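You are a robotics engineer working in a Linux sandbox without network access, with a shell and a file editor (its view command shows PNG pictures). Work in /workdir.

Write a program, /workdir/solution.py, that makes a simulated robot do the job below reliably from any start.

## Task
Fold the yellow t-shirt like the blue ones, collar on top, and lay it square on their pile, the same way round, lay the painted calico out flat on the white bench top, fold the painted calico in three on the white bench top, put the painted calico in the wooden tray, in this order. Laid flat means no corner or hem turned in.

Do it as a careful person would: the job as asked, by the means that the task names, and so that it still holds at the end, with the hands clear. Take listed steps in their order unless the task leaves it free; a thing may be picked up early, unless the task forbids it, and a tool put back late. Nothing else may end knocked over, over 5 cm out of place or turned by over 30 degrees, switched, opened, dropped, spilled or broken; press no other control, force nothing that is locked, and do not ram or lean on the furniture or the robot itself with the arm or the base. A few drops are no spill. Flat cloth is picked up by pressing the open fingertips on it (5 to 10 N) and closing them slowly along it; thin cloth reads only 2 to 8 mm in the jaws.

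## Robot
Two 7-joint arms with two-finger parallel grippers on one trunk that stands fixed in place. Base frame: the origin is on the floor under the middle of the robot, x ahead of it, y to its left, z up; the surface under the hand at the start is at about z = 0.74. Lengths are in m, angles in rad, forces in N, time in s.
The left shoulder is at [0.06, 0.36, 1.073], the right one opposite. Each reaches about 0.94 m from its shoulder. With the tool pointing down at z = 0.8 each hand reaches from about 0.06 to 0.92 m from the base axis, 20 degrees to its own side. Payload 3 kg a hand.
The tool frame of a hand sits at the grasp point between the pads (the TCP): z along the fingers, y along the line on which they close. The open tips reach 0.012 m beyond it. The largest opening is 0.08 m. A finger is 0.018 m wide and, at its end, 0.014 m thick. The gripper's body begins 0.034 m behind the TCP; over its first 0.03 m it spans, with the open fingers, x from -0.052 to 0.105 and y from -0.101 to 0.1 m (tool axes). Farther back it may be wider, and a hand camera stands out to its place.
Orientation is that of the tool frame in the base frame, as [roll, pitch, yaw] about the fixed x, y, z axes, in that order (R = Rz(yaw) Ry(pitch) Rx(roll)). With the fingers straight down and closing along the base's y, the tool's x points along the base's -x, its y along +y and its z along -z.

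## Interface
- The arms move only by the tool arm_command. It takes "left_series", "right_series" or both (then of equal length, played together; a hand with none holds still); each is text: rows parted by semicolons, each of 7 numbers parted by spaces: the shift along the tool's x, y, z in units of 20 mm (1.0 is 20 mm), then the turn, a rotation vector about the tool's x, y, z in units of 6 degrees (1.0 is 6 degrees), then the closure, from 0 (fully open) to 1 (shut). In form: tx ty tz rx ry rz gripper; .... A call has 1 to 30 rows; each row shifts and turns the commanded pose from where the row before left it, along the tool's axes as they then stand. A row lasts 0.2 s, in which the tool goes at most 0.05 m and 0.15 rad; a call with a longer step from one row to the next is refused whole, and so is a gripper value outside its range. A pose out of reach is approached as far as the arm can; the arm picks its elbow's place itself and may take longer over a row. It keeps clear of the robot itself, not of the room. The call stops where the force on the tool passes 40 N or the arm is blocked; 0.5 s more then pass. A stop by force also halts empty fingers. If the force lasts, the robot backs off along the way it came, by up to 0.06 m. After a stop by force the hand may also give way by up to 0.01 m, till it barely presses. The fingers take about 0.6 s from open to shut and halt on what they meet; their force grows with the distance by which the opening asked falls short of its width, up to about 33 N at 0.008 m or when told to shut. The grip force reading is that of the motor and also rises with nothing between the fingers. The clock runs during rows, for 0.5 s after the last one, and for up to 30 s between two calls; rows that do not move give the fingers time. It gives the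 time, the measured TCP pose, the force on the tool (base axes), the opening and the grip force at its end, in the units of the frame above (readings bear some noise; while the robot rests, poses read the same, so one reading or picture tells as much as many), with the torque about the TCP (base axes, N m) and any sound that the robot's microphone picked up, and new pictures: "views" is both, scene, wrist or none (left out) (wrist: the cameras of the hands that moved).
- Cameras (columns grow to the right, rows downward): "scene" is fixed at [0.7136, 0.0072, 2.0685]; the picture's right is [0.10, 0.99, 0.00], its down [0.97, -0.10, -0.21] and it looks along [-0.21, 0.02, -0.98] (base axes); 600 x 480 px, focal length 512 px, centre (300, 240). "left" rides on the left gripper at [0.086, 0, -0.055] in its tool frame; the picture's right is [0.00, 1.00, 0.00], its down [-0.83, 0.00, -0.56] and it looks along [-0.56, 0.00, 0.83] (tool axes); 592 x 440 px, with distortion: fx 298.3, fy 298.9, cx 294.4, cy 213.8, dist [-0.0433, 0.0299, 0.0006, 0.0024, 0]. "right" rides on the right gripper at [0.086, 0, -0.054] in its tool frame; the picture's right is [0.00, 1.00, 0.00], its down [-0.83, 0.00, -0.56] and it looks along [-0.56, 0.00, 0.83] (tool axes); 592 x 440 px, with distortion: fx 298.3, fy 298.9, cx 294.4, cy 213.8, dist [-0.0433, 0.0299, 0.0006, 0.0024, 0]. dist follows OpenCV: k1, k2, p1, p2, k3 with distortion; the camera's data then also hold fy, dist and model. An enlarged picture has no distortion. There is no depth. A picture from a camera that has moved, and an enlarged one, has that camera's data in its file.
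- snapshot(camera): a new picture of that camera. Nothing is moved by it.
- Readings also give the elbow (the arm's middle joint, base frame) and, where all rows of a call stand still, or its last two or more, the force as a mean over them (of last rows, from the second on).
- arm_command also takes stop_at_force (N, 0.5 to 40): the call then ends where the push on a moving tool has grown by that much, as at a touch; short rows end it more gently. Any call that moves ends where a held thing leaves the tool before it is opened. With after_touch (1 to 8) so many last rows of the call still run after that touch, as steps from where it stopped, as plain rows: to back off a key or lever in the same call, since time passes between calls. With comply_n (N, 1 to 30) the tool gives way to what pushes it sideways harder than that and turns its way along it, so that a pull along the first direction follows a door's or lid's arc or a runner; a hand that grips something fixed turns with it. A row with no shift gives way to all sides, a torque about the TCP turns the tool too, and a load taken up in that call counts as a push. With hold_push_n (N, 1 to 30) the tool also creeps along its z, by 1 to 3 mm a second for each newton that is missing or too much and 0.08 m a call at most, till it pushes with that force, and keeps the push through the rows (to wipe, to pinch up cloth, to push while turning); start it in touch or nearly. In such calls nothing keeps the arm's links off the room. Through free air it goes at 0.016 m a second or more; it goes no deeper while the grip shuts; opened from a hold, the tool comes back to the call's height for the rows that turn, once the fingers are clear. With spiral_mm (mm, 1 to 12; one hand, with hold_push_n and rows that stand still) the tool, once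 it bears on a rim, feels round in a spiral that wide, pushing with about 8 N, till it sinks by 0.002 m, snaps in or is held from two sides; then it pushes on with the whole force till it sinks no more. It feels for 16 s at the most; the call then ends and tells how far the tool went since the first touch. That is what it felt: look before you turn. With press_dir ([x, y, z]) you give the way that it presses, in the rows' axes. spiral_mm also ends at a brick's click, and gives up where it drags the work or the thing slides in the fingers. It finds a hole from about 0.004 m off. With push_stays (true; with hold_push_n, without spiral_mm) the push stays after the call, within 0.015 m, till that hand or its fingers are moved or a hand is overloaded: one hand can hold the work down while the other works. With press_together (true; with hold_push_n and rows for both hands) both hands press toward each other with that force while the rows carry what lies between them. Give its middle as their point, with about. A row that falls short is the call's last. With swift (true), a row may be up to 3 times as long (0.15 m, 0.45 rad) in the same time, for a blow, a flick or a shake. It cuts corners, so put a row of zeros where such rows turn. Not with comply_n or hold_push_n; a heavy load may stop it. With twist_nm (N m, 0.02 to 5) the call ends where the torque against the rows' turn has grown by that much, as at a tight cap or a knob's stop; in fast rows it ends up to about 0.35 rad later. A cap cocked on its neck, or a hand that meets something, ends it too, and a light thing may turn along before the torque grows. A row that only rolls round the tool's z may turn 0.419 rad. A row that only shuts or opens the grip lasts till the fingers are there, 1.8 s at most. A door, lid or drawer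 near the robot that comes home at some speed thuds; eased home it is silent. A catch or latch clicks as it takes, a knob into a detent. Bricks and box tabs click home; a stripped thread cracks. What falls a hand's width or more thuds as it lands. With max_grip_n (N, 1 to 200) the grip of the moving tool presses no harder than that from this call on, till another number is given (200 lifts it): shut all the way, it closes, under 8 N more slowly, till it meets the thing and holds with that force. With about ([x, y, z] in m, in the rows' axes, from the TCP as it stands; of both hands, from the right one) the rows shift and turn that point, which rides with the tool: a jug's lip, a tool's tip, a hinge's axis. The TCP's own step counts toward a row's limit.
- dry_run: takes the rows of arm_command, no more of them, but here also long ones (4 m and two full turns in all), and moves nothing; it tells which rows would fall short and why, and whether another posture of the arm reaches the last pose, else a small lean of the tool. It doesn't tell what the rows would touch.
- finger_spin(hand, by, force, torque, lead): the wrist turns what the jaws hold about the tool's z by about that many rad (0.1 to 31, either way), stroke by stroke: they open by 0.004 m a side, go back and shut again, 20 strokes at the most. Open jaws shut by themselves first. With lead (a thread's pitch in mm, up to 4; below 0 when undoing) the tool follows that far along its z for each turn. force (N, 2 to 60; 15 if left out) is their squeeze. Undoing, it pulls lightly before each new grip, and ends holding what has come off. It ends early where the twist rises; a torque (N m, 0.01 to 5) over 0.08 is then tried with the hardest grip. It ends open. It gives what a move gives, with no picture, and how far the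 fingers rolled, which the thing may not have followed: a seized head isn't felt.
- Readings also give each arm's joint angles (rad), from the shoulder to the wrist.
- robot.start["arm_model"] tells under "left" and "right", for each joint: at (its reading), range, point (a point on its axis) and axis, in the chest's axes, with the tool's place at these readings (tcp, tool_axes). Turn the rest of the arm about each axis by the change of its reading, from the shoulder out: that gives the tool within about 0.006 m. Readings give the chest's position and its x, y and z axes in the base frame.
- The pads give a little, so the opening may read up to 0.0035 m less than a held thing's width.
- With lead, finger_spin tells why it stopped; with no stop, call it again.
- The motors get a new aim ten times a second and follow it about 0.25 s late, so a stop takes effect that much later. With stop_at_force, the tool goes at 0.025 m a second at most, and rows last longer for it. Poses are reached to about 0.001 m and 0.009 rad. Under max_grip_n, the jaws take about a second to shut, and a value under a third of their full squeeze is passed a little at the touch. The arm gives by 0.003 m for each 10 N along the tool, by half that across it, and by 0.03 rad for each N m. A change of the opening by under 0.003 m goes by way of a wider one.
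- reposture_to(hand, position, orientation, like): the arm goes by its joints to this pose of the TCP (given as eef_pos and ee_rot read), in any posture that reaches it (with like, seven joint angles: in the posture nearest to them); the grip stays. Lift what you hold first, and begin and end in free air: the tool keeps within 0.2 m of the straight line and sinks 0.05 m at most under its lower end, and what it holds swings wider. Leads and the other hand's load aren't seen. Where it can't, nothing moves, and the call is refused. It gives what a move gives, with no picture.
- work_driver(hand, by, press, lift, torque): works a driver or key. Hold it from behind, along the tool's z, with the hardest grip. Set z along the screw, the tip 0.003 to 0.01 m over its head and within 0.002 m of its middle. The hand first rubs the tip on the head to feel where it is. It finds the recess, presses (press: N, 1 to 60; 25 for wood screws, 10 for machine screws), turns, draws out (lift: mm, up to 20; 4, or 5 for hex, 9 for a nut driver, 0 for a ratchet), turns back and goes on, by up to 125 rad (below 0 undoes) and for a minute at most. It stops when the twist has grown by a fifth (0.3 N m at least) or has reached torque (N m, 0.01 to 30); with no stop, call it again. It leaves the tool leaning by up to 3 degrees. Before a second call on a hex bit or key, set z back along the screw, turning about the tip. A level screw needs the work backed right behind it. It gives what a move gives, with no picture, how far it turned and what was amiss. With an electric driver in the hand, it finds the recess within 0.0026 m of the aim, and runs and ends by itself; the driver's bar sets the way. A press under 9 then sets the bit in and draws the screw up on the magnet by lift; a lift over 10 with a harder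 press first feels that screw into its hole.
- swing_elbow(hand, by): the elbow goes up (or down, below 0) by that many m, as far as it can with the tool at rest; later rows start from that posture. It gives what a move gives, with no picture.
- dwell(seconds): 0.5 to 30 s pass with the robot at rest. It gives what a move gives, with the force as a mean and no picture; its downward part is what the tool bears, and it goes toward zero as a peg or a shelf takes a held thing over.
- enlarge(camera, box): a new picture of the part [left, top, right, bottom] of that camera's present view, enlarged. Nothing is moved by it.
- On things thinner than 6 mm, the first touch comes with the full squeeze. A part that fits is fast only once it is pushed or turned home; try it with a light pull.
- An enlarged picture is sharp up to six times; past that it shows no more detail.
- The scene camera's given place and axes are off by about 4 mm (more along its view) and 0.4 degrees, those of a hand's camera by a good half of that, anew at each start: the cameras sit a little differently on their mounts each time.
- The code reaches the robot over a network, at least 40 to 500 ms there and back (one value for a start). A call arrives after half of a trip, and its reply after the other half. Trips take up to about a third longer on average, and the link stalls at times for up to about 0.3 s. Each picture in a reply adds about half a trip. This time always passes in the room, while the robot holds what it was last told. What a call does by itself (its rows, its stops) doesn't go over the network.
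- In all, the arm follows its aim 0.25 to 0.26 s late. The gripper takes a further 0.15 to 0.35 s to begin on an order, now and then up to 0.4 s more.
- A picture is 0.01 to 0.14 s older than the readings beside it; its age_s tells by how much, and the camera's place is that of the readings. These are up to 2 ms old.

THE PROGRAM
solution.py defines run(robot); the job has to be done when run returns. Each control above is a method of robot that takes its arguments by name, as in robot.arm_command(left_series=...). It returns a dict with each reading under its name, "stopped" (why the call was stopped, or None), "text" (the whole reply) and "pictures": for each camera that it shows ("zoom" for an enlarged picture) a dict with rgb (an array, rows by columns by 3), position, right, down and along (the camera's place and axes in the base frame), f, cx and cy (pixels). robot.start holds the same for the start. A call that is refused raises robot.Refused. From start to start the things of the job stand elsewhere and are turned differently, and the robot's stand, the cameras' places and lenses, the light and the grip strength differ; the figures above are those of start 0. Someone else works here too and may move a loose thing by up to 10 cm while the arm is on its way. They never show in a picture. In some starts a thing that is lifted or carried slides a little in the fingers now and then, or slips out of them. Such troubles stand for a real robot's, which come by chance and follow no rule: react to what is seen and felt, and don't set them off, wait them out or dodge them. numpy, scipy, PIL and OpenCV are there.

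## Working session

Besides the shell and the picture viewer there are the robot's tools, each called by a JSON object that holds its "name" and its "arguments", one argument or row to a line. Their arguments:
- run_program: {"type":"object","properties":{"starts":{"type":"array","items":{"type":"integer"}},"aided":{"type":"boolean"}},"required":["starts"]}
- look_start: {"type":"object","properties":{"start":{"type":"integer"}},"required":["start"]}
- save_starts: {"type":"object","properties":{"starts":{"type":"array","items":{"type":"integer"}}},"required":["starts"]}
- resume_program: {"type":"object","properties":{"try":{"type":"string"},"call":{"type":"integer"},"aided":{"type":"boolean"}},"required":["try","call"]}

Start 0 reads:
clock: 0.0
left_eef_pos: [0.5998, 0.158, 1.0311]
left_ee_rot: [-3.142, 0.0, -3.142]
left_wrist_force: [0.0, -0.8, 0.3]
left_torque: [0.01, 0.01, 0.0]
left_finger_gap: 0.0801
left_grip_force: 0.1
left_joint angles: [0.305, 0.124, 0.054, 2.019, -0.007, 0.998, 0.363]
left_elbow: [0.1743, 0.3203, 1.3756]
right_eef_pos: [0.434, -0.2747, 1.0272]
right_ee_rot: [3.142, 0.0, 3.142]
right_wrist_force: [0.1, 1.3, 0.1]
right_torque: [0.01, 0.01, 0.0]
right_finger_gap: 0.08
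right_grip_force: 0.1
right_joint angles: [0.115, -0.454, 0.108, 2.649, 0.059, 0.942, 0.178]
right_elbow: [-0.0048, -0.3625, 1.3925]
chest position: [-0.0001, 0.0, 1.0731]
chest axes: [[1.0, -0.0004, 0.0], [0.0004, 1.0, 0.0], [0.0, 0.0, 1.0]]
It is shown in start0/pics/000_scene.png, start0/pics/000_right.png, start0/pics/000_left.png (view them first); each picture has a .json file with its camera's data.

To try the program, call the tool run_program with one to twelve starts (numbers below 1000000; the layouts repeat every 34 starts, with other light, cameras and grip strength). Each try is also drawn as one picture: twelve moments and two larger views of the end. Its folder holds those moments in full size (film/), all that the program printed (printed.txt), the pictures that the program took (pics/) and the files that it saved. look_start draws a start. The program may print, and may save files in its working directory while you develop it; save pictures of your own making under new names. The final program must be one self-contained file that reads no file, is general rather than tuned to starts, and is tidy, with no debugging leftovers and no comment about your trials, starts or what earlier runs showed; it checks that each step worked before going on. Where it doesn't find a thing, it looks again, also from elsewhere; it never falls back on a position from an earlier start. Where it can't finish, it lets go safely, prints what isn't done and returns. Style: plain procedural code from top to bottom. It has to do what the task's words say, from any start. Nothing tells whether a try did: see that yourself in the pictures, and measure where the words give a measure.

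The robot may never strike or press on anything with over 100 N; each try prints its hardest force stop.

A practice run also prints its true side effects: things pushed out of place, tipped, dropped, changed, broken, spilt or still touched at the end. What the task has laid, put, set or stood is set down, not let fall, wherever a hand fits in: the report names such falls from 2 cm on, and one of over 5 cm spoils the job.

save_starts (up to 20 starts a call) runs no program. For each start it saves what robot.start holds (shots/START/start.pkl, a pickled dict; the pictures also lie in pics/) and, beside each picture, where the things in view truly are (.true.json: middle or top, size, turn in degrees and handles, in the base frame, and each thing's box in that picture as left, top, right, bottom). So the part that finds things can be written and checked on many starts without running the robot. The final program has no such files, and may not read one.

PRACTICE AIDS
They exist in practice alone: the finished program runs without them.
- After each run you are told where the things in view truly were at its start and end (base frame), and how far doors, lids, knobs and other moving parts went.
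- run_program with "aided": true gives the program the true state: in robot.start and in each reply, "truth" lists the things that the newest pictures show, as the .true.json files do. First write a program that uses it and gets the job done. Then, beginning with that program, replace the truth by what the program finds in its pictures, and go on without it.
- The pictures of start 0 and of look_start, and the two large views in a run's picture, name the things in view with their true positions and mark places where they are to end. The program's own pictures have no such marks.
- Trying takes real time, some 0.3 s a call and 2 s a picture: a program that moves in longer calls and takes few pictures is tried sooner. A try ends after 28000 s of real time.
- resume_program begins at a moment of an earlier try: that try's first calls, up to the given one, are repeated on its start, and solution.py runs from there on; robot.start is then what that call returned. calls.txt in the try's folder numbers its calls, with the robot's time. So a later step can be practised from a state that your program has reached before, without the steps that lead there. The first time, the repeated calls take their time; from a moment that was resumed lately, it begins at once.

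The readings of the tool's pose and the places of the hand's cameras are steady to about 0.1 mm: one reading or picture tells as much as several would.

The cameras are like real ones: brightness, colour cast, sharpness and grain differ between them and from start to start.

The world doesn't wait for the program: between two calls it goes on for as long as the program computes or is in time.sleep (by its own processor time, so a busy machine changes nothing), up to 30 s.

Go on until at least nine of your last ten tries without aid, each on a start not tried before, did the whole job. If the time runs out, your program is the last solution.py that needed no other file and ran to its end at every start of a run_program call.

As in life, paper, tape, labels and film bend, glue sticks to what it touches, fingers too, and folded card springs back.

```bash
cd /workdir; ls -laR . | head -50; cat start0/pics/*.json; nproc; free -g; python3 -c "import cv2, scipy, numpy; print(cv2.__version__, scipy.__version__, numpy.__version__)"; pip list 2>/dev/null
```

```text
.:
total 16
drwxr-xr-x  4 agent agent 4096 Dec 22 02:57 .
drwxr-xr-x 22 root  root  4096 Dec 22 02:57 ..
drwxr-xr-x  2 agent agent 4096 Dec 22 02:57 pics
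drwxr-xr-x  3 agent agent 4096 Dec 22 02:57 start0

./pics:
total 8
drwxr-xr-x 2 agent agent 4096 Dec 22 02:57 .
drwxr-xr-x 4 agent agent 4096 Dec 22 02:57 ..

./start0:
total 12
drwxr-xr-x 3 agent agent 4096 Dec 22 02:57 .
drwxr-xr-x 4 agent agent 4096 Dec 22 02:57 ..
drwxr-xr-x 2 agent agent 4096 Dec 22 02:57 pics

./start0/pics:
total 972
drwxr-xr-x 2 agent agent   4096 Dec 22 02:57 .
drwxr-xr-x 3 agent agent   4096 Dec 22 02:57 ..
-rw-r--r-- 1 agent agent    271 Jan  1  1970 000_left.json
-rw-r--r-- 1 agent agent 288122 Jan  1  1970 000_left.png
-rw-r--r-- 1 agent agent    274 Jan  1  1970 000_right.json
-rw-r--r-- 1 agent agent 307955 Jan  1  1970 000_right.png
-rw-r--r-- 1 agent agent    197 Jan  1  1970 000_scene.json
-rw-r--r-- 1 agent agent 370219 Jan  1  1970 000_scene.png
{"position": [0.5143, 0.1591, 1.0853], "right": [-0.0003, 1.0, 0.0007], "down": [0.8265, -0.0, 0.5629], "along": [0.5629, 0.0007, -0.8265], "f": 298.3, "cx": 294.4, "cy": 213.8, "fy": 298.9, "dist": [-0.0433, 0.0299, 0.0006, 0.0024, 0], "model": "radial", "age_s": 0.019}{"position": [0.3482, -0.2748, 1.0819], "right": [-0.0001, 1.0, 0.001], "down": [0.8264, -0.0004, 0.5631], "along": [0.5631, 0.0009, -0.8264], "f": 298.3, "cx": 294.4, "cy": 213.8, "fy": 298.9, "dist": [-0.0433, 0.0299, 0.0006, 0.0024, 0], "model": "radial", "age_s": 0.047}{"position": [0.7136, 0.0072, 2.0685], "right": [0.1046, 0.9945, 0.0], "down": [0.9713, -0.1022, -0.2148], "along": [-0.2136, 0.0225, -0.9767], "f": 512.2, "cx": 300.0, "cy": 240.0, "age_s": 0.054}2
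               total        used        free      shared  buff/cache   available
Mem:               3           0           3           0           0           3
Swap:              0           0           0
4.12.0 1.16.1 2.3.5
```

View /workdir/start0/pics/000_scene.png

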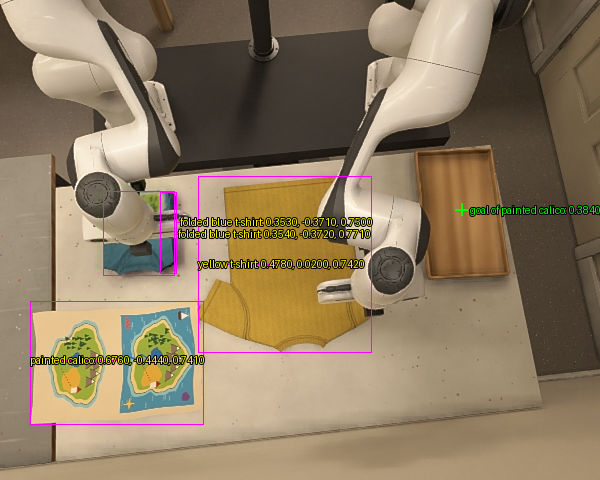

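View /workdir/start0/pics/000_left.png

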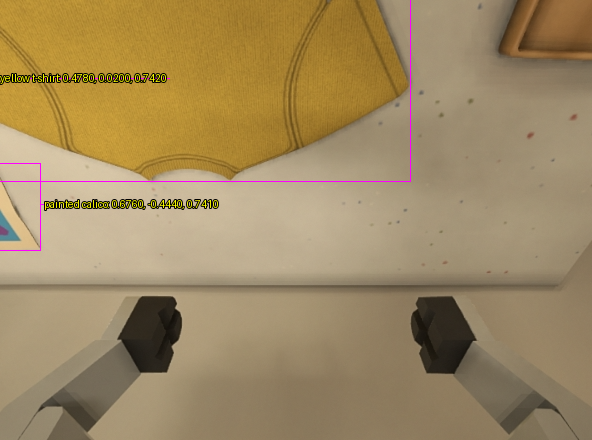

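View /workdir/start0/pics/000_right.png

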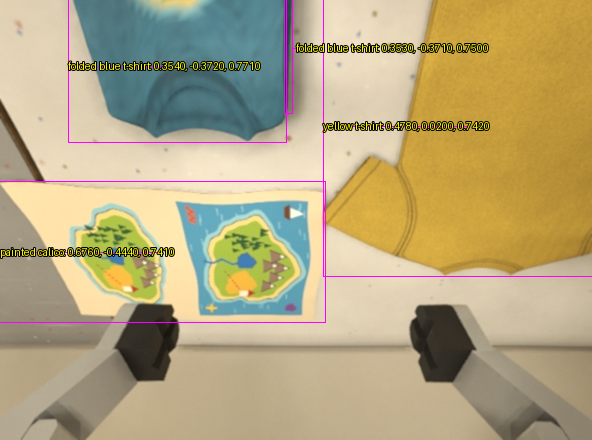

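{"name": "save_starts", "arguments": {
  "starts": [0,1,2,3,4,5,6,7,8,9,10,11,12,13,14,15,16,17,18,19]
}}

```text
shots/0: start.pkl, pics/000_scene.true.json, pics/000_right.true.json, pics/000_left.true.json
shots/1: start.pkl, pics/000_scene.true.json, pics/000_right.true.json, pics/000_left.true.json
shots/2: start.pkl, pics/000_scene.true.json, pics/000_right.true.json, pics/000_left.true.json
shots/3: start.pkl, pics/000_scene.true.json, pics/000_right.true.json, pics/000_left.true.json
shots/4: start.pkl, pics/000_scene.true.json, pics/000_right.true.json, pics/000_left.true.json
shots/5: start.pkl, pics/000_scene.true.json, pics/000_right.true.json, pics/000_left.true.json
shots/6: start.pkl, pics/000_scene.true.json, pics/000_right.true.json, pics/000_left.true.json
shots/7: start.pkl, pics/000_scene.true.json, pics/000_right.true.json, pics/000_left.true.json
shots/8: start.pkl, pics/000_scene.true.json, pics/000_right.true.json, pics/000_left.true.json
shots/9: start.pkl, pics/000_scene.true.json, pics/000_right.true.json, pics/000_left.true.json
shots/10: start.pkl, pics/000_scene.true.json, pics/000_right.true.json, pics/000_left.true.json
shots/11: start.pkl, pics/000_scene.true.json, pics/000_right.true.json, pics/000_left.true.json
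shots/12: start.pkl, pics/000_scene.true.json, pics/000_right.true.json, pics/000_left.true.json
shots/13: start.pkl, pics/000_scene.true.json, pics/000_right.true.json, pics/000_left.true.json
shots/14: start.pkl, pics/000_scene.true.json, pics/000_right.true.json, pics/000_left.true.json
shots/15: start.pkl, pics/000_scene.true.json, pics/000_right.true.json, pics/000_left.true.json
shots/16: start.pkl, pics/000_scene.true.json, pics/000_right.true.json, pics/000_left.true.json
shots/17: start.pkl, pics/000_scene.true.json, pics/000_right.true.json, pics/000_left.true.json
shots/18: start.pkl, pics/000_scene.true.json, pics/000_right.true.json, pics/000_left.true.json
shots/19: start.pkl, pics/000_scene.true.json, pics/000_right.true.json, pics/000_left.true.json
```

{"name": "look_start", "arguments": {
  "start": 1
}}

```text
clock: 0.0
left_eef_pos: [0.5053, 0.212, 1.0501]
left_ee_rot: [3.141, -0.002, 3.14]
left_wrist_force: [-0.5, 0.0, 0.3]
left_torque: [-0.01, -0.02, -0.03]
left_finger_gap: 0.0801
left_grip_force: 0.1
left_joint angles: [0.216, -0.211, 0.101, 2.361, 0.024, 0.991, 0.298]
left_elbow: [0.0722, 0.3505, 1.3998]
right_eef_pos: [0.599, -0.3089, 1.0393]
right_ee_rot: [-3.141, 0.0, 3.142]
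right_wrist_force: [-0.4, -0.5, 0.3]
right_torque: [-0.01, 0.01, -0.01]
right_finger_gap: 0.0801
right_grip_force: 0.1
right_joint angles: [0.079, 0.014, 0.016, 2.136, 0.0, 0.991, 0.096]
right_elbow: [0.1498, -0.3521, 1.3855]
chest position: [0.0001, 0.0, 1.0729]
chest axes: [[1.0, -0.0004, 0.0], [0.0004, 1.0, 0.0], [0.0, 0.0, 1.0]]
pictures: runs/002_start1/pics/000_scene.png, runs/002_start1/pics/000_right.png, runs/002_start1/pics/000_left.png
```

```bash
cd /workdir; ls shots/0 shots/0/pics; cat shots/0/pics/000_scene.true.json; echo; python3 -c "
import pickle
s=pickle.load(open('shots/0/start.pkl','rb'))
for k,v in s.items():
    if k=='pictures':
        for c,p in v.items(): print(c,{a:(b if a!='rgb' else b.shape) for a,b in p.items()})
    else: print(k,':',repr(v))
"
python3 -c "
from PIL import Image
for g in range(0,20,6):
    im=Image.new('RGB',(1800,960))
    for i in range(6):
        if g+i<20: im.paste(Image.open(f'shots/{g+i}/pics/000_scene.png'),((i%3)*600,(i//3)*480))
    im.save(f'pics/m{g}.png')
"
```

```text
shots/0:
pics
start.pkl

shots/0/pics:
000_left.json
000_left.png
000_left.true.json
000_right.json
000_right.png
000_right.true.json
000_scene.json
000_scene.png
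000_scene.true.json
{"time_s": 0.0, "things": [{"name": "yellow t-shirt", "centre": [0.478, 0.02, 0.742], "corners": [[0.246, -0.147, 0.742], [0.593, -0.233, 0.743], [0.593, 0.272, 0.743], [0.247, 0.186, 0.742]], "top_z": 0.748, "box": [198, 176, 371, 352]}, {"name": "painted calico", "centre": [0.676, -0.444, 0.741], "corners": [[0.801, -0.661, 0.741], [0.813, -0.239, 0.741], [0.544, -0.235, 0.744], [0.531, -0.657, 0.741]], "top_z": 0.748, "box": [30, 301, 203, 424]}, {"name": "white bench top", "top": [0.547, 0.0, 0.74], "size": [1.18, 0.68], "yaw": -90.0}, {"name": "calico tray", "top": [0.384, 0.477, 0.745], "size": [0.338, 0.198], "yaw": -3.0}, {"name": "folded blue t-shirt", "centre": [0.354, -0.372, 0.771], "size": [0.189, 0.229, 0.021], "yaw": -93.0, "tilt": 0, "foot_top_z": [0.761, 0.782], "box": [103, 191, 174, 275]}, {"name": "folded blue t-shirt", "centre": [0.353, -0.371, 0.75], "size": [0.189, 0.229, 0.021], "yaw": -95.0, "tilt": 0, "foot_top_z": [0.738, 0.762], "box": [160, 192, 176, 273]}]}
stopped : None
text : 'clock: 0.0\nleft_eef_pos: [0.5998, 0.158, 1.0311]\nleft_ee_rot: [-3.142, 0.0, -3.142]\nleft_wrist_force: [0.0, -0.8, 0.3]\nleft_torque: [0.01, 0.01, 0.0]\nleft_finger_gap: 0.0801\nleft_grip_force: 0.1\nleft_joint angles: [0.305, 0.124, 0.054, 2.019, -0.007, 0.998, 0.363]\nleft_elbow: [0.1743, 0.3203, 1.3756]\nright_eef_pos: [0.434, -0.2747, 1.0272]\nright_ee_rot: [3.142, 0.0, 3.142]\nright_wrist_force: [0.1, 1.3, 0.1]\nright_torque: [0.01, 0.01, 0.0]\nright_finger_gap: 0.08\nright_grip_force: 0.1\nright_joint angles: [0.115, -0.454, 0.108, 2.649, 0.059, 0.942, 0.178]\nright_elbow: [-0.0048, -0.3625, 1.3925]\nchest position: [-0.0001, 0.0, 1.0731]\nchest axes: [[1.0, -0.0004, 0.0], [0.0004, 1.0, 0.0], [0.0, 0.0, 1.0]]'
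clock : 0.0
left_eef_pos : [0.5998, 0.158, 1.0311]
left_ee_rot : [-3.142, 0.0, -3.142]
left_wrist_force : [0.0, -0.8, 0.3]
left_torque : [0.01, 0.01, 0.0]
left_finger_gap : 0.0801
left_grip_force : 0.1
left_joint angles : [0.305, 0.124, 0.054, 2.019, -0.007, 0.998, 0.363]
left_elbow : [0.1743, 0.3203, 1.3756]
right_eef_pos : [0.434, -0.2747, 1.0272]
right_ee_rot : [3.142, 0.0, 3.142]
right_wrist_force : [0.1, 1.3, 0.1]
right_torque : [0.01, 0.01, 0.0]
right_finger_gap : 0.08
right_grip_force : 0.1
right_joint angles : [0.115, -0.454, 0.108, 2.649, 0.059, 0.942, 0.178]
right_elbow : [-0.0048, -0.3625, 1.3925]
chest position : [-0.0001, 0.0, 1.0731]
chest axes : [[1.0, -0.0004, 0.0], [0.0004, 1.0, 0.0], [0.0, 0.0, 1.0]]
scene {'position': array([0.7136, 0.0072, 2.0685]), 'right': array([0.1046, 0.9945, 0.    ]), 'down': array([ 0.9713, -0.1022, -0.2148]), 'along': array([-0.2136,  0.0225, -0.9767]), 'f': 512.2, 'cx': 300.0, 'cy': 240.0, 'age_s': 0.054, 'rgb': (480, 600, 3)}
right {'position': array([ 0.3482, -0.2748,  1.0819]), 'right': array([-1.e-04,  1.e+00,  1.e-03]), 'down': array([ 8.264e-01, -4.000e-04,  5.631e-01]), 'along': array([ 0.5631,  0.0009, -0.8264]), 'f': 298.3, 'cx': 294.4, 'cy': 213.8, 'fy': 298.9, 'dist': array([-0.0433,  0.0299,  0.0006,  0.0024,  0.    ]), 'model': 'radial', 'age_s': 0.047, 'rgb': (440, 592, 3)}
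left {'position': array([0.5143, 0.1591, 1.0853]), 'right': array([-3.e-04,  1.e+00,  7.e-04]), 'down': array([ 0.8265, -0.    ,  0.5629]), 'along': array([ 5.629e-01,  7.000e-04, -8.265e-01]), 'f': 298.3, 'cx': 294.4, 'cy': 213.8, 'fy': 298.9, 'dist': array([-0.0433,  0.0299,  0.0006,  0.0024,  0.    ]), 'model': 'radial', 'age_s': 0.019, 'rgb': (440, 592, 3)}
arm_model : {'left': {'at': [0.30561, 0.12322, 0.05376, 2.01935, -0.00785, 0.9992, 0.36268], 'range': [[-2.86234, 2.86234], [-1.72788, 1.72788], [-2.86234, 2.86234], [0.10472, 3.03687], [-2.86234, 2.86234], [-0.57596, 3.12414], [-3.64774, 2.07694]], 'point': [[0.06, 0.36, 0.0], [0.06, 0.36, 0.0], [0.097, 0.3483, 0.3136], [0.1737, 0.3195, 0.3035], [0.5175, 0.1895, 0.1651], [0.5175, 0.1895, 0.1651], [0.5998, 0.1583, 0.0581]], 'axis': [[0.0, 0.0, -1.0], [0.3009, 0.9537, 0.0], [-0.1172, 0.037, -0.9924], [0.3512, 0.9363, -0.0066], [-0.7862, 0.2987, 0.541], [0.3552, 0.9348, 0.0], [0.0, 0.0, 1.0]], 'slides': [False, False, False, False, False, False, False], 'tcp': [0.5998, 0.1583, -0.0419], 'tool_axes': [[-1.0, 0.0004, 0.0], [0.0004, 1.0, 0.0], [0.0, 0.0, -1.0]]}, 'right': {'at': [0.11484, -0.45309, 0.10856, 2.64976, 0.05864, 0.94335, 0.17837], 'range': [[-2.86234, 2.86234], [-1.72788, 1.72788], [-2.86234, 2.86234], [0.10472, 3.03687], [-2.86234, 2.86234], [-0.57596, 3.12414], [-3.64774, 2.07694]], 'point': [[0.06, -0.36, 0.0], [0.06, -0.36, 0.0], [-0.0774, -0.3759, 0.2841], [-0.0052, -0.3585, 0.32], [0.3475, -0.2901, 0.1613], [0.3475, -0.2901, 0.1613], [0.4341, -0.2745, 0.0543]], 'axis': [[0.0, 0.0, 1.0], [-0.1146, 0.9934, 0.0], [-0.4349, -0.0502, 0.8991], [-0.2107, 0.9764, -0.0474], [0.7968, 0.1434, -0.587], [-0.1772, 0.9842, 0.0], [0.0001, 0.0, -1.0]], 'slides': [False, False, False, False, False, False, False], 'tcp':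 [0.4341, -0.2745, -0.0457], 'tool_axes': [[-1.0, 0.0003, -0.0001], [0.0003, 1.0, 0.0], [0.0001, 0.0, -1.0]]}}
```

View /workdir/pics/m0.png

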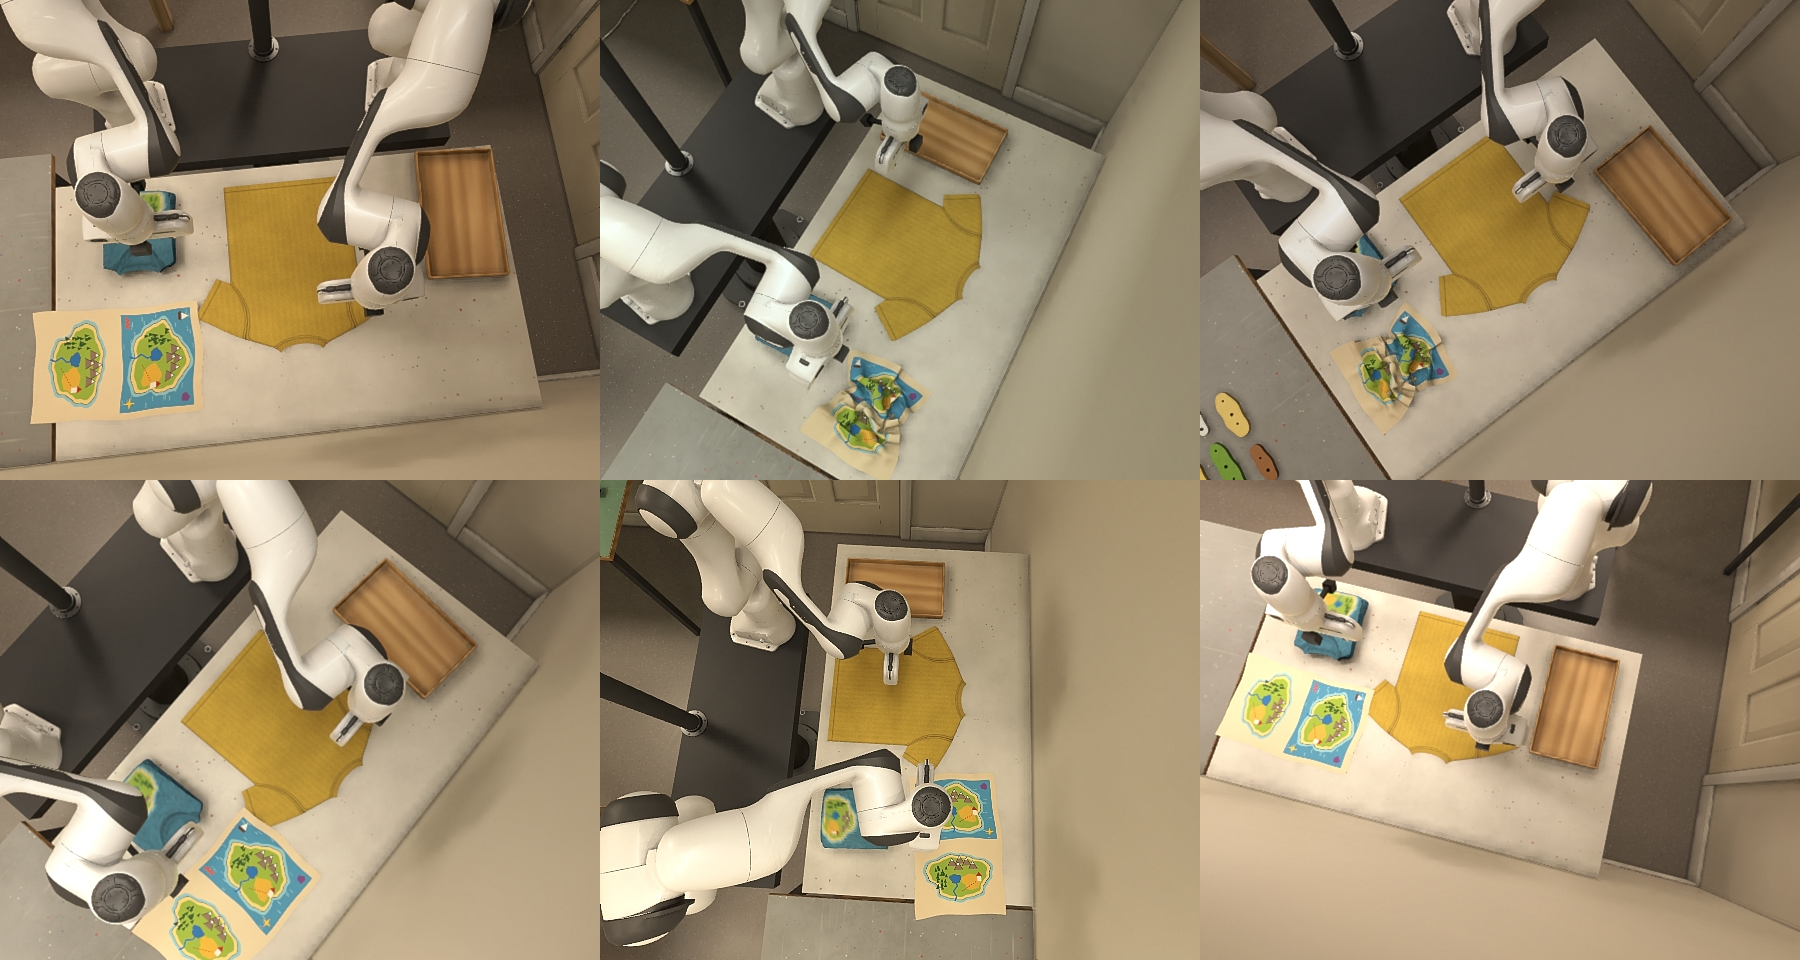

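View /workdir/pics/m6.png

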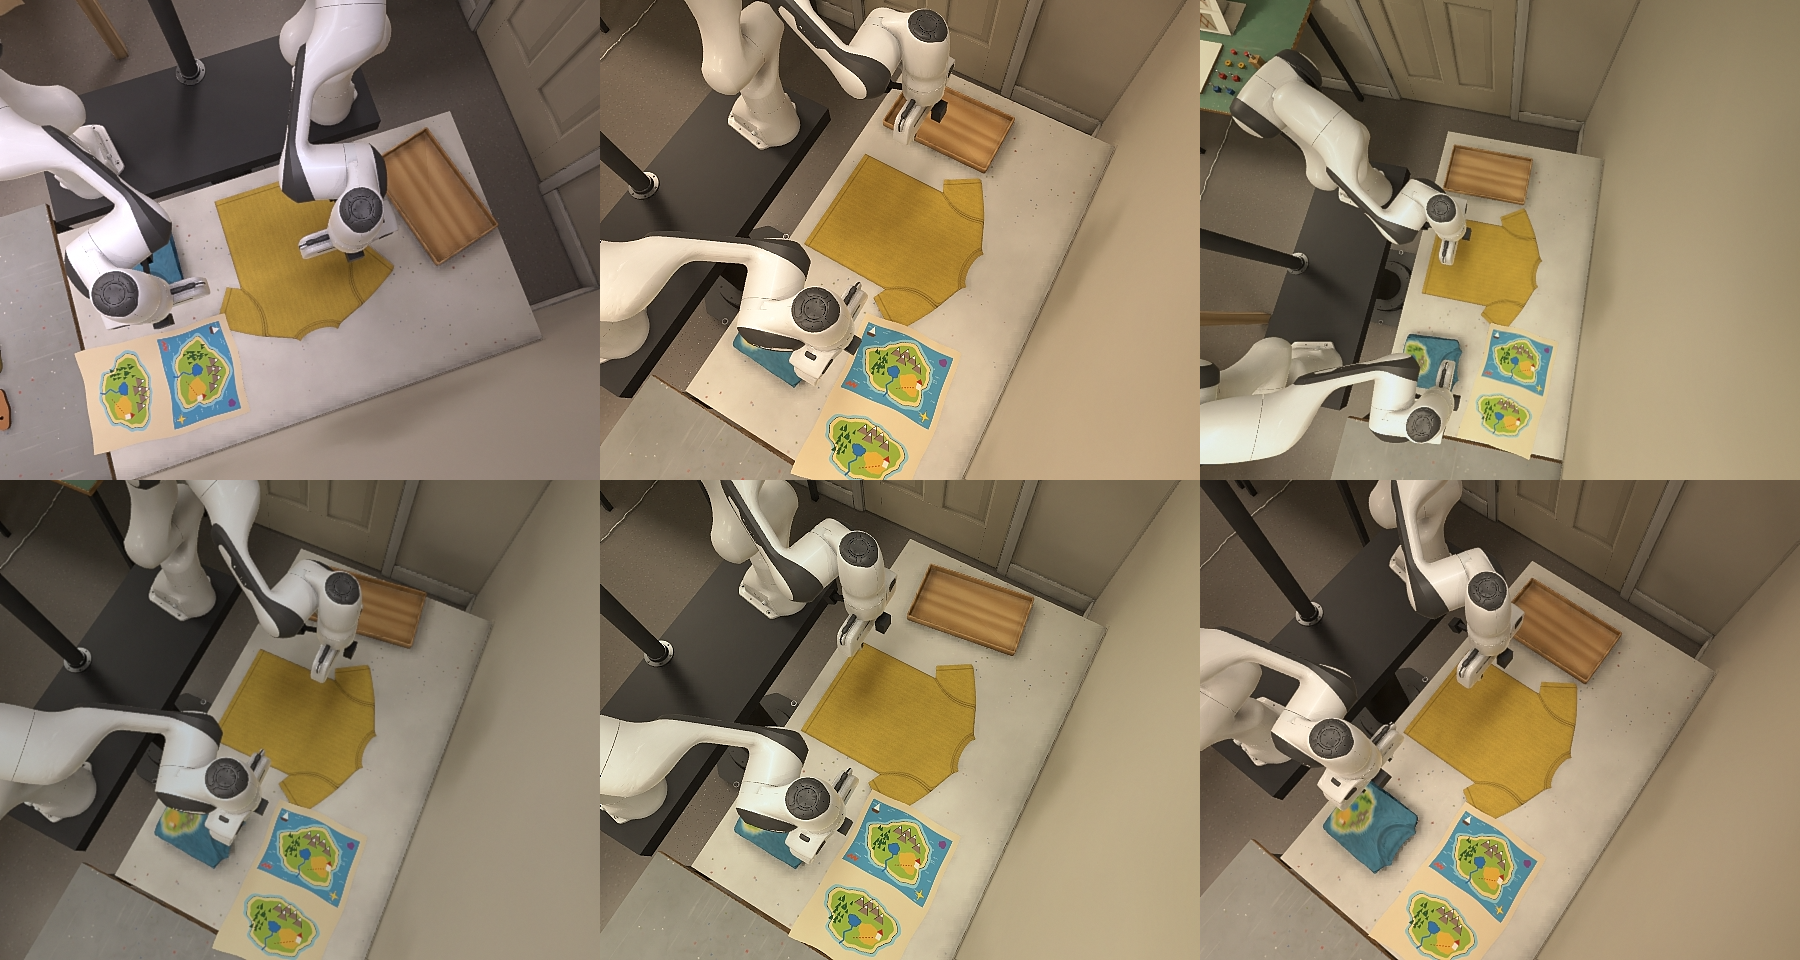

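View /workdir/pics/m12.png

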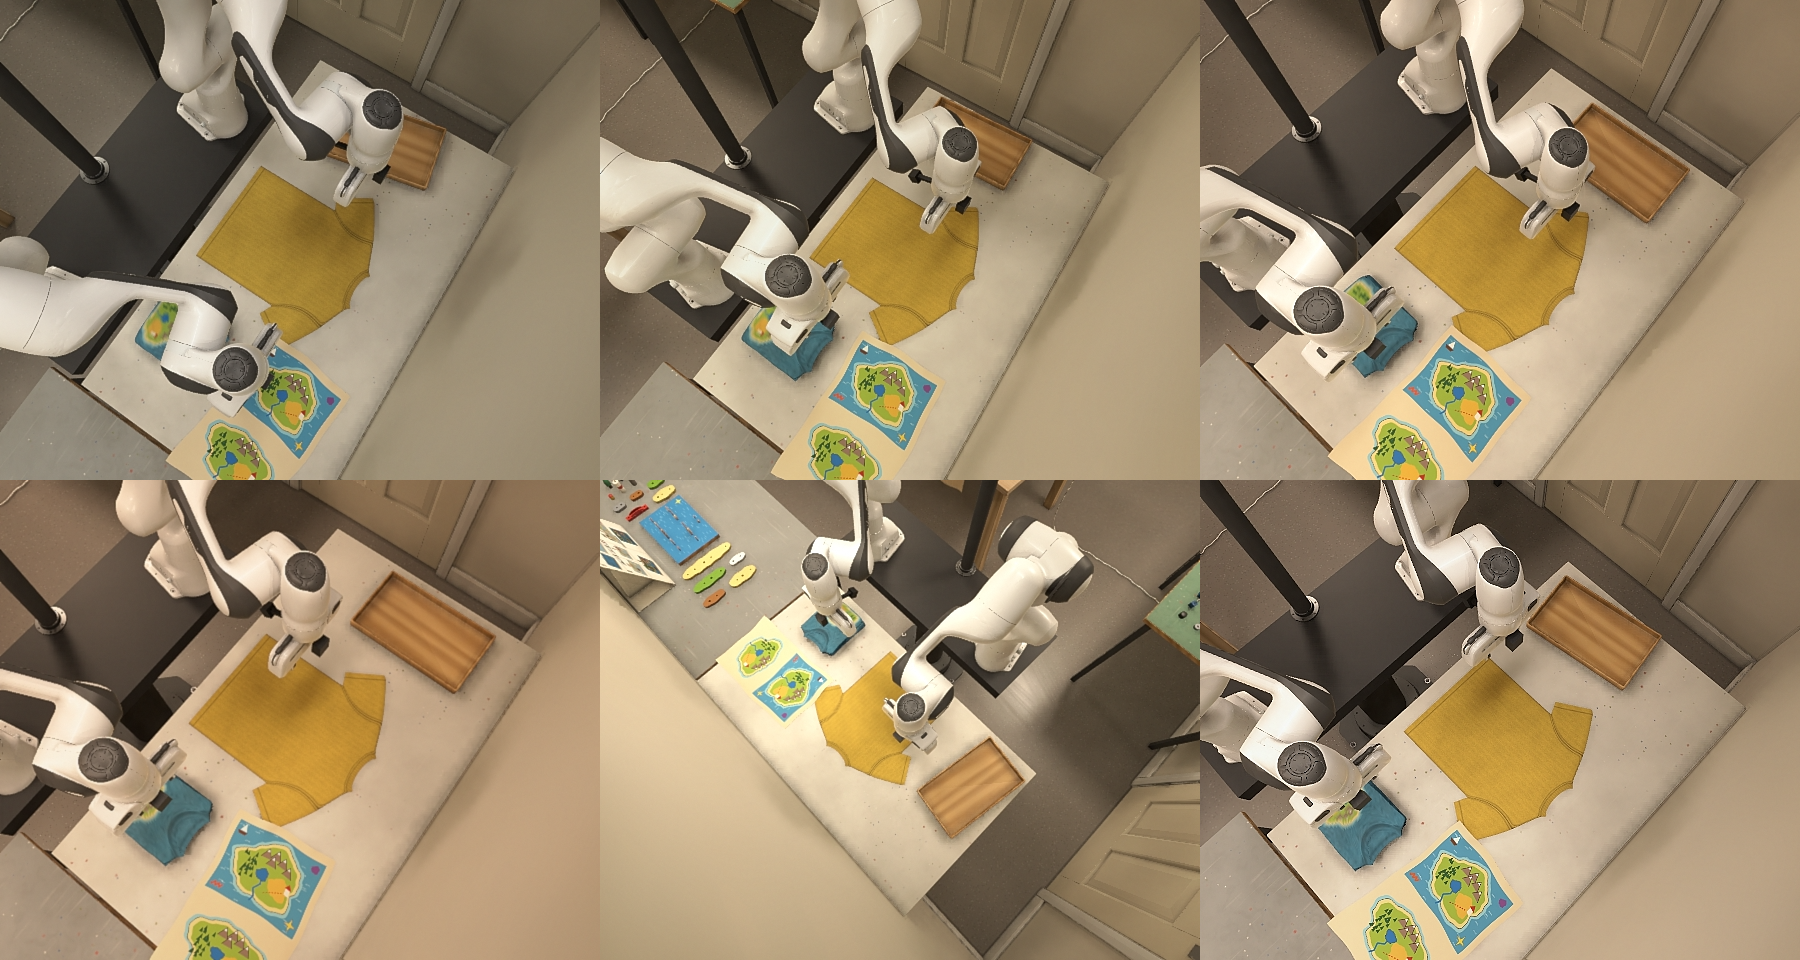

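{"name": "save_starts", "arguments": {
  "starts": [20,21,22,23,24,25,26,27,28,29,30,31,32,33,34,35,36,69,70,104]
}}

```text
shots/20: start.pkl, pics/000_scene.true.json, pics/000_right.true.json, pics/000_left.true.json
shots/21: start.pkl, pics/000_scene.true.json, pics/000_right.true.json, pics/000_left.true.json
shots/22: start.pkl, pics/000_scene.true.json, pics/000_right.true.json, pics/000_left.true.json
shots/23: start.pkl, pics/000_scene.true.json, pics/000_right.true.json, pics/000_left.true.json
shots/24: start.pkl, pics/000_scene.true.json, pics/000_right.true.json, pics/000_left.true.json
shots/25: start.pkl, pics/000_scene.true.json, pics/000_right.true.json, pics/000_left.true.json
shots/26: start.pkl, pics/000_scene.true.json, pics/000_right.true.json, pics/000_left.true.json
shots/27: start.pkl, pics/000_scene.true.json, pics/000_right.true.json, pics/000_left.true.json
shots/28: start.pkl, pics/000_scene.true.json, pics/000_right.true.json, pics/000_left.true.json
shots/29: start.pkl, pics/000_scene.true.json, pics/000_right.true.json, pics/000_left.true.json
shots/30: start.pkl, pics/000_scene.true.json, pics/000_right.true.json, pics/000_left.true.json
shots/31: start.pkl, pics/000_scene.true.json, pics/000_right.true.json, pics/000_left.true.json
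shots/32: start.pkl, pics/000_scene.true.json, pics/000_right.true.json, pics/000_left.true.json
shots/33: start.pkl, pics/000_scene.true.json, pics/000_right.true.json, pics/000_left.true.json
shots/34: start.pkl, pics/000_scene.true.json, pics/000_right.true.json, pics/000_left.true.json
shots/35: start.pkl, pics/000_scene.true.json, pics/000_right.true.json, pics/000_left.true.json
shots/36: start.pkl, pics/000_scene.true.json, pics/000_right.true.json, pics/000_left.true.json
shots/69: start.pkl, pics/000_scene.true.json, pics/000_right.true.json, pics/000_left.true.json
shots/70: start.pkl, pics/000_scene.true.json, pics/000_right.true.json, pics/000_left.true.json
shots/104: start.pkl, pics/000_scene.true.json, pics/000_right.true.json, pics/000_left.true.json
```

```bash
cd /workdir; cat > tt.py <<'E'
import json,pickle,os,numpy as np
for s in sorted(map(int,os.listdir('shots'))):
    th={}
    for c in ('left','right','scene'):
        t=json.load(open(f'shots/{s}/pics/000_{c}.true.json'))['things']
        for x in t:
            n=x['name']
            if 'blue' in n: n+= '_top' if x['centre'][2]>0.76 else '_bot'
            th[n]=x
    st=pickle.load(open(f'shots/{s}/start.pkl','rb'))
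    p=st['pictures']['scene']
    y=th['yellow t-shirt'];c=np.array(y['corners'])
    a=np.degrees(np.arctan2(*(c[3]-c[0])[[1,0]]))-90
    b=th.get('folded blue t-shirt_top',{}); be=th['white bench top']; tr=th['calico tray']; ca=th['painted calico']
    print(s,'sh',y['centre'][:2],round(a),'w%.3f'%np.linalg.norm(c[3]-c[0]),'pile',b.get('centre'),b.get('yaw'),'be',be['top'],be['yaw'],'tray',tr['top'][:2],tr['yaw'],'cal',ca['centre'][:2],ca['top_z'],'cam',np.round(p['position'],2),round(p['f']))
E
python3 tt.py
python3 -c "
from PIL import Image
import os
L=sorted(map(int,os.listdir('shots')))[18:]
for g in range(0,len(L),12):
    im=Image.new('RGB',(1800,1080))
    for i in range(12):
        if g+i<len(L): im.paste(Image.open(f'shots/{L[g+i]}/pics/000_scene.png').resize((450,360)),((i%4)*450,(i//4)*360))
    im.save(f'pics/n{g}.png')
"
```

```text
0 sh [0.478, 0.02] 0 w0.333 pile [0.354, -0.372, 0.771] -93.0 be [0.547, 0.0, 0.74] -90.0 tray [0.384, 0.477] -3.0 cal [0.676, -0.444] 0.748 cam [0.71 0.01 2.07] 512
1 sh [0.587, 0.088] 74 w0.357 pile [0.453, -0.261, 0.771] -87.0 be [0.647, 0.05, 0.74] -90.0 tray [0.517, 0.475] 0.0 cal [0.722, -0.366] 0.783 cam [ 0.86 -0.44  2.33] 576
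2 sh [0.528, 0.02] 0 w0.333 pile [0.397, -0.367, 0.771] -89.0 be [0.597, 0.0, 0.74] -90.0 tray [0.732, 0.457] 2.0 cal [0.672, -0.416] 0.783 cam [ 0.68 -0.07  2.07] 475
3 sh [0.528, 0.12] 0 w0.333 pile [0.405, -0.263, 0.771] -89.0 be [0.597, 0.1, 0.74] -90.0 tray [0.599, 0.537] -6.0 cal [0.703, -0.319] 0.75 cam [0.64 0.03 2.07] 501
4 sh [0.512, 0.134] 0 w0.333 pile [0.404, -0.272, 0.771] -86.0 be [0.597, 0.1, 0.74] -90.0 tray [0.467, 0.525] 0.0 cal [0.712, -0.326] 0.744 cam [ 0.53 -0.23  2.03] 398
5 sh [0.516, 0.088] -1 w0.333 pile [0.405, -0.328, 0.771] -88.0 be [0.597, 0.05, 0.74] -90.0 tray [0.467, 0.475] 0.0 cal [0.699, -0.347] 0.748 cam [0.8  0.31 2.02] 424
6 sh [0.478, 0.12] 0 w0.333 pile [0.353, -0.278, 0.771] -92.0 be [0.547, 0.1, 0.74] -90.0 tray [0.425, 0.549] -165.0 cal [0.686, -0.32] 0.748 cam [0.65 0.08 2.07] 479
7 sh [0.578, 0.24] -1 w0.333 pile [0.451, -0.167, 0.771] -91.0 be [0.647, 0.2, 0.74] -90.0 tray [0.517, 0.625] 0.0 cal [0.752, -0.198] 0.749 cam [ 0.81 -0.19  2.01] 480
8 sh [0.588, 0.147] 0 w0.333 pile [0.46, -0.263, 0.771] -86.0 be [0.647, 0.1, 0.74] -90.0 tray [0.517, 0.525] 0.0 cal [0.767, -0.295] 0.748 cam [ 0.68 -0.04  2.07] 332
9 sh [0.578, 0.12] 0 w0.333 pile [0.453, -0.275, 0.771] -91.0 be [0.647, 0.1, 0.74] -90.0 tray [0.599, 0.573] -173.0 cal [0.759, -0.322] 0.75 cam [ 0.76 -0.26  2.01] 438
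10 sh [0.578, 0.17] 0 w0.333 pile [0.455, -0.232, 0.771] -89.0 be [0.647, 0.15, 0.74] -90.0 tray [0.596, 0.597] 7.0 cal [0.751, -0.248] 0.748 cam [ 0.79 -0.21  2.02] 465
11 sh [0.566, 0.044] 1 w0.333 pile [0.449, -0.383, 0.771] -90.0 be [0.647, 0.0, 0.74] -90.0 tray [0.517, 0.425] 0.0 cal [0.754, -0.382] 0.75 cam [ 0.8  -0.28  2.03] 456
12 sh [0.478, 0.12] 0 w0.333 pile [0.359, -0.242, 0.771] -89.0 be [0.547, 0.1, 0.74] -90.0 tray [0.51, 0.552] -168.0 cal [0.664, -0.326] 0.748 cam [ 0.66 -0.14  2.05] 466Traceback (most recent call last):
  File "/workdir/tt.py", line 14, in <module>
    b=th.get('folded blue t-shirt_top',{}); be=th['white bench top']; tr=th['calico tray']; ca=th['painted calico']
                                                                         ~~^^^^^^^^^^^^^^^
KeyError: 'calico tray'
```

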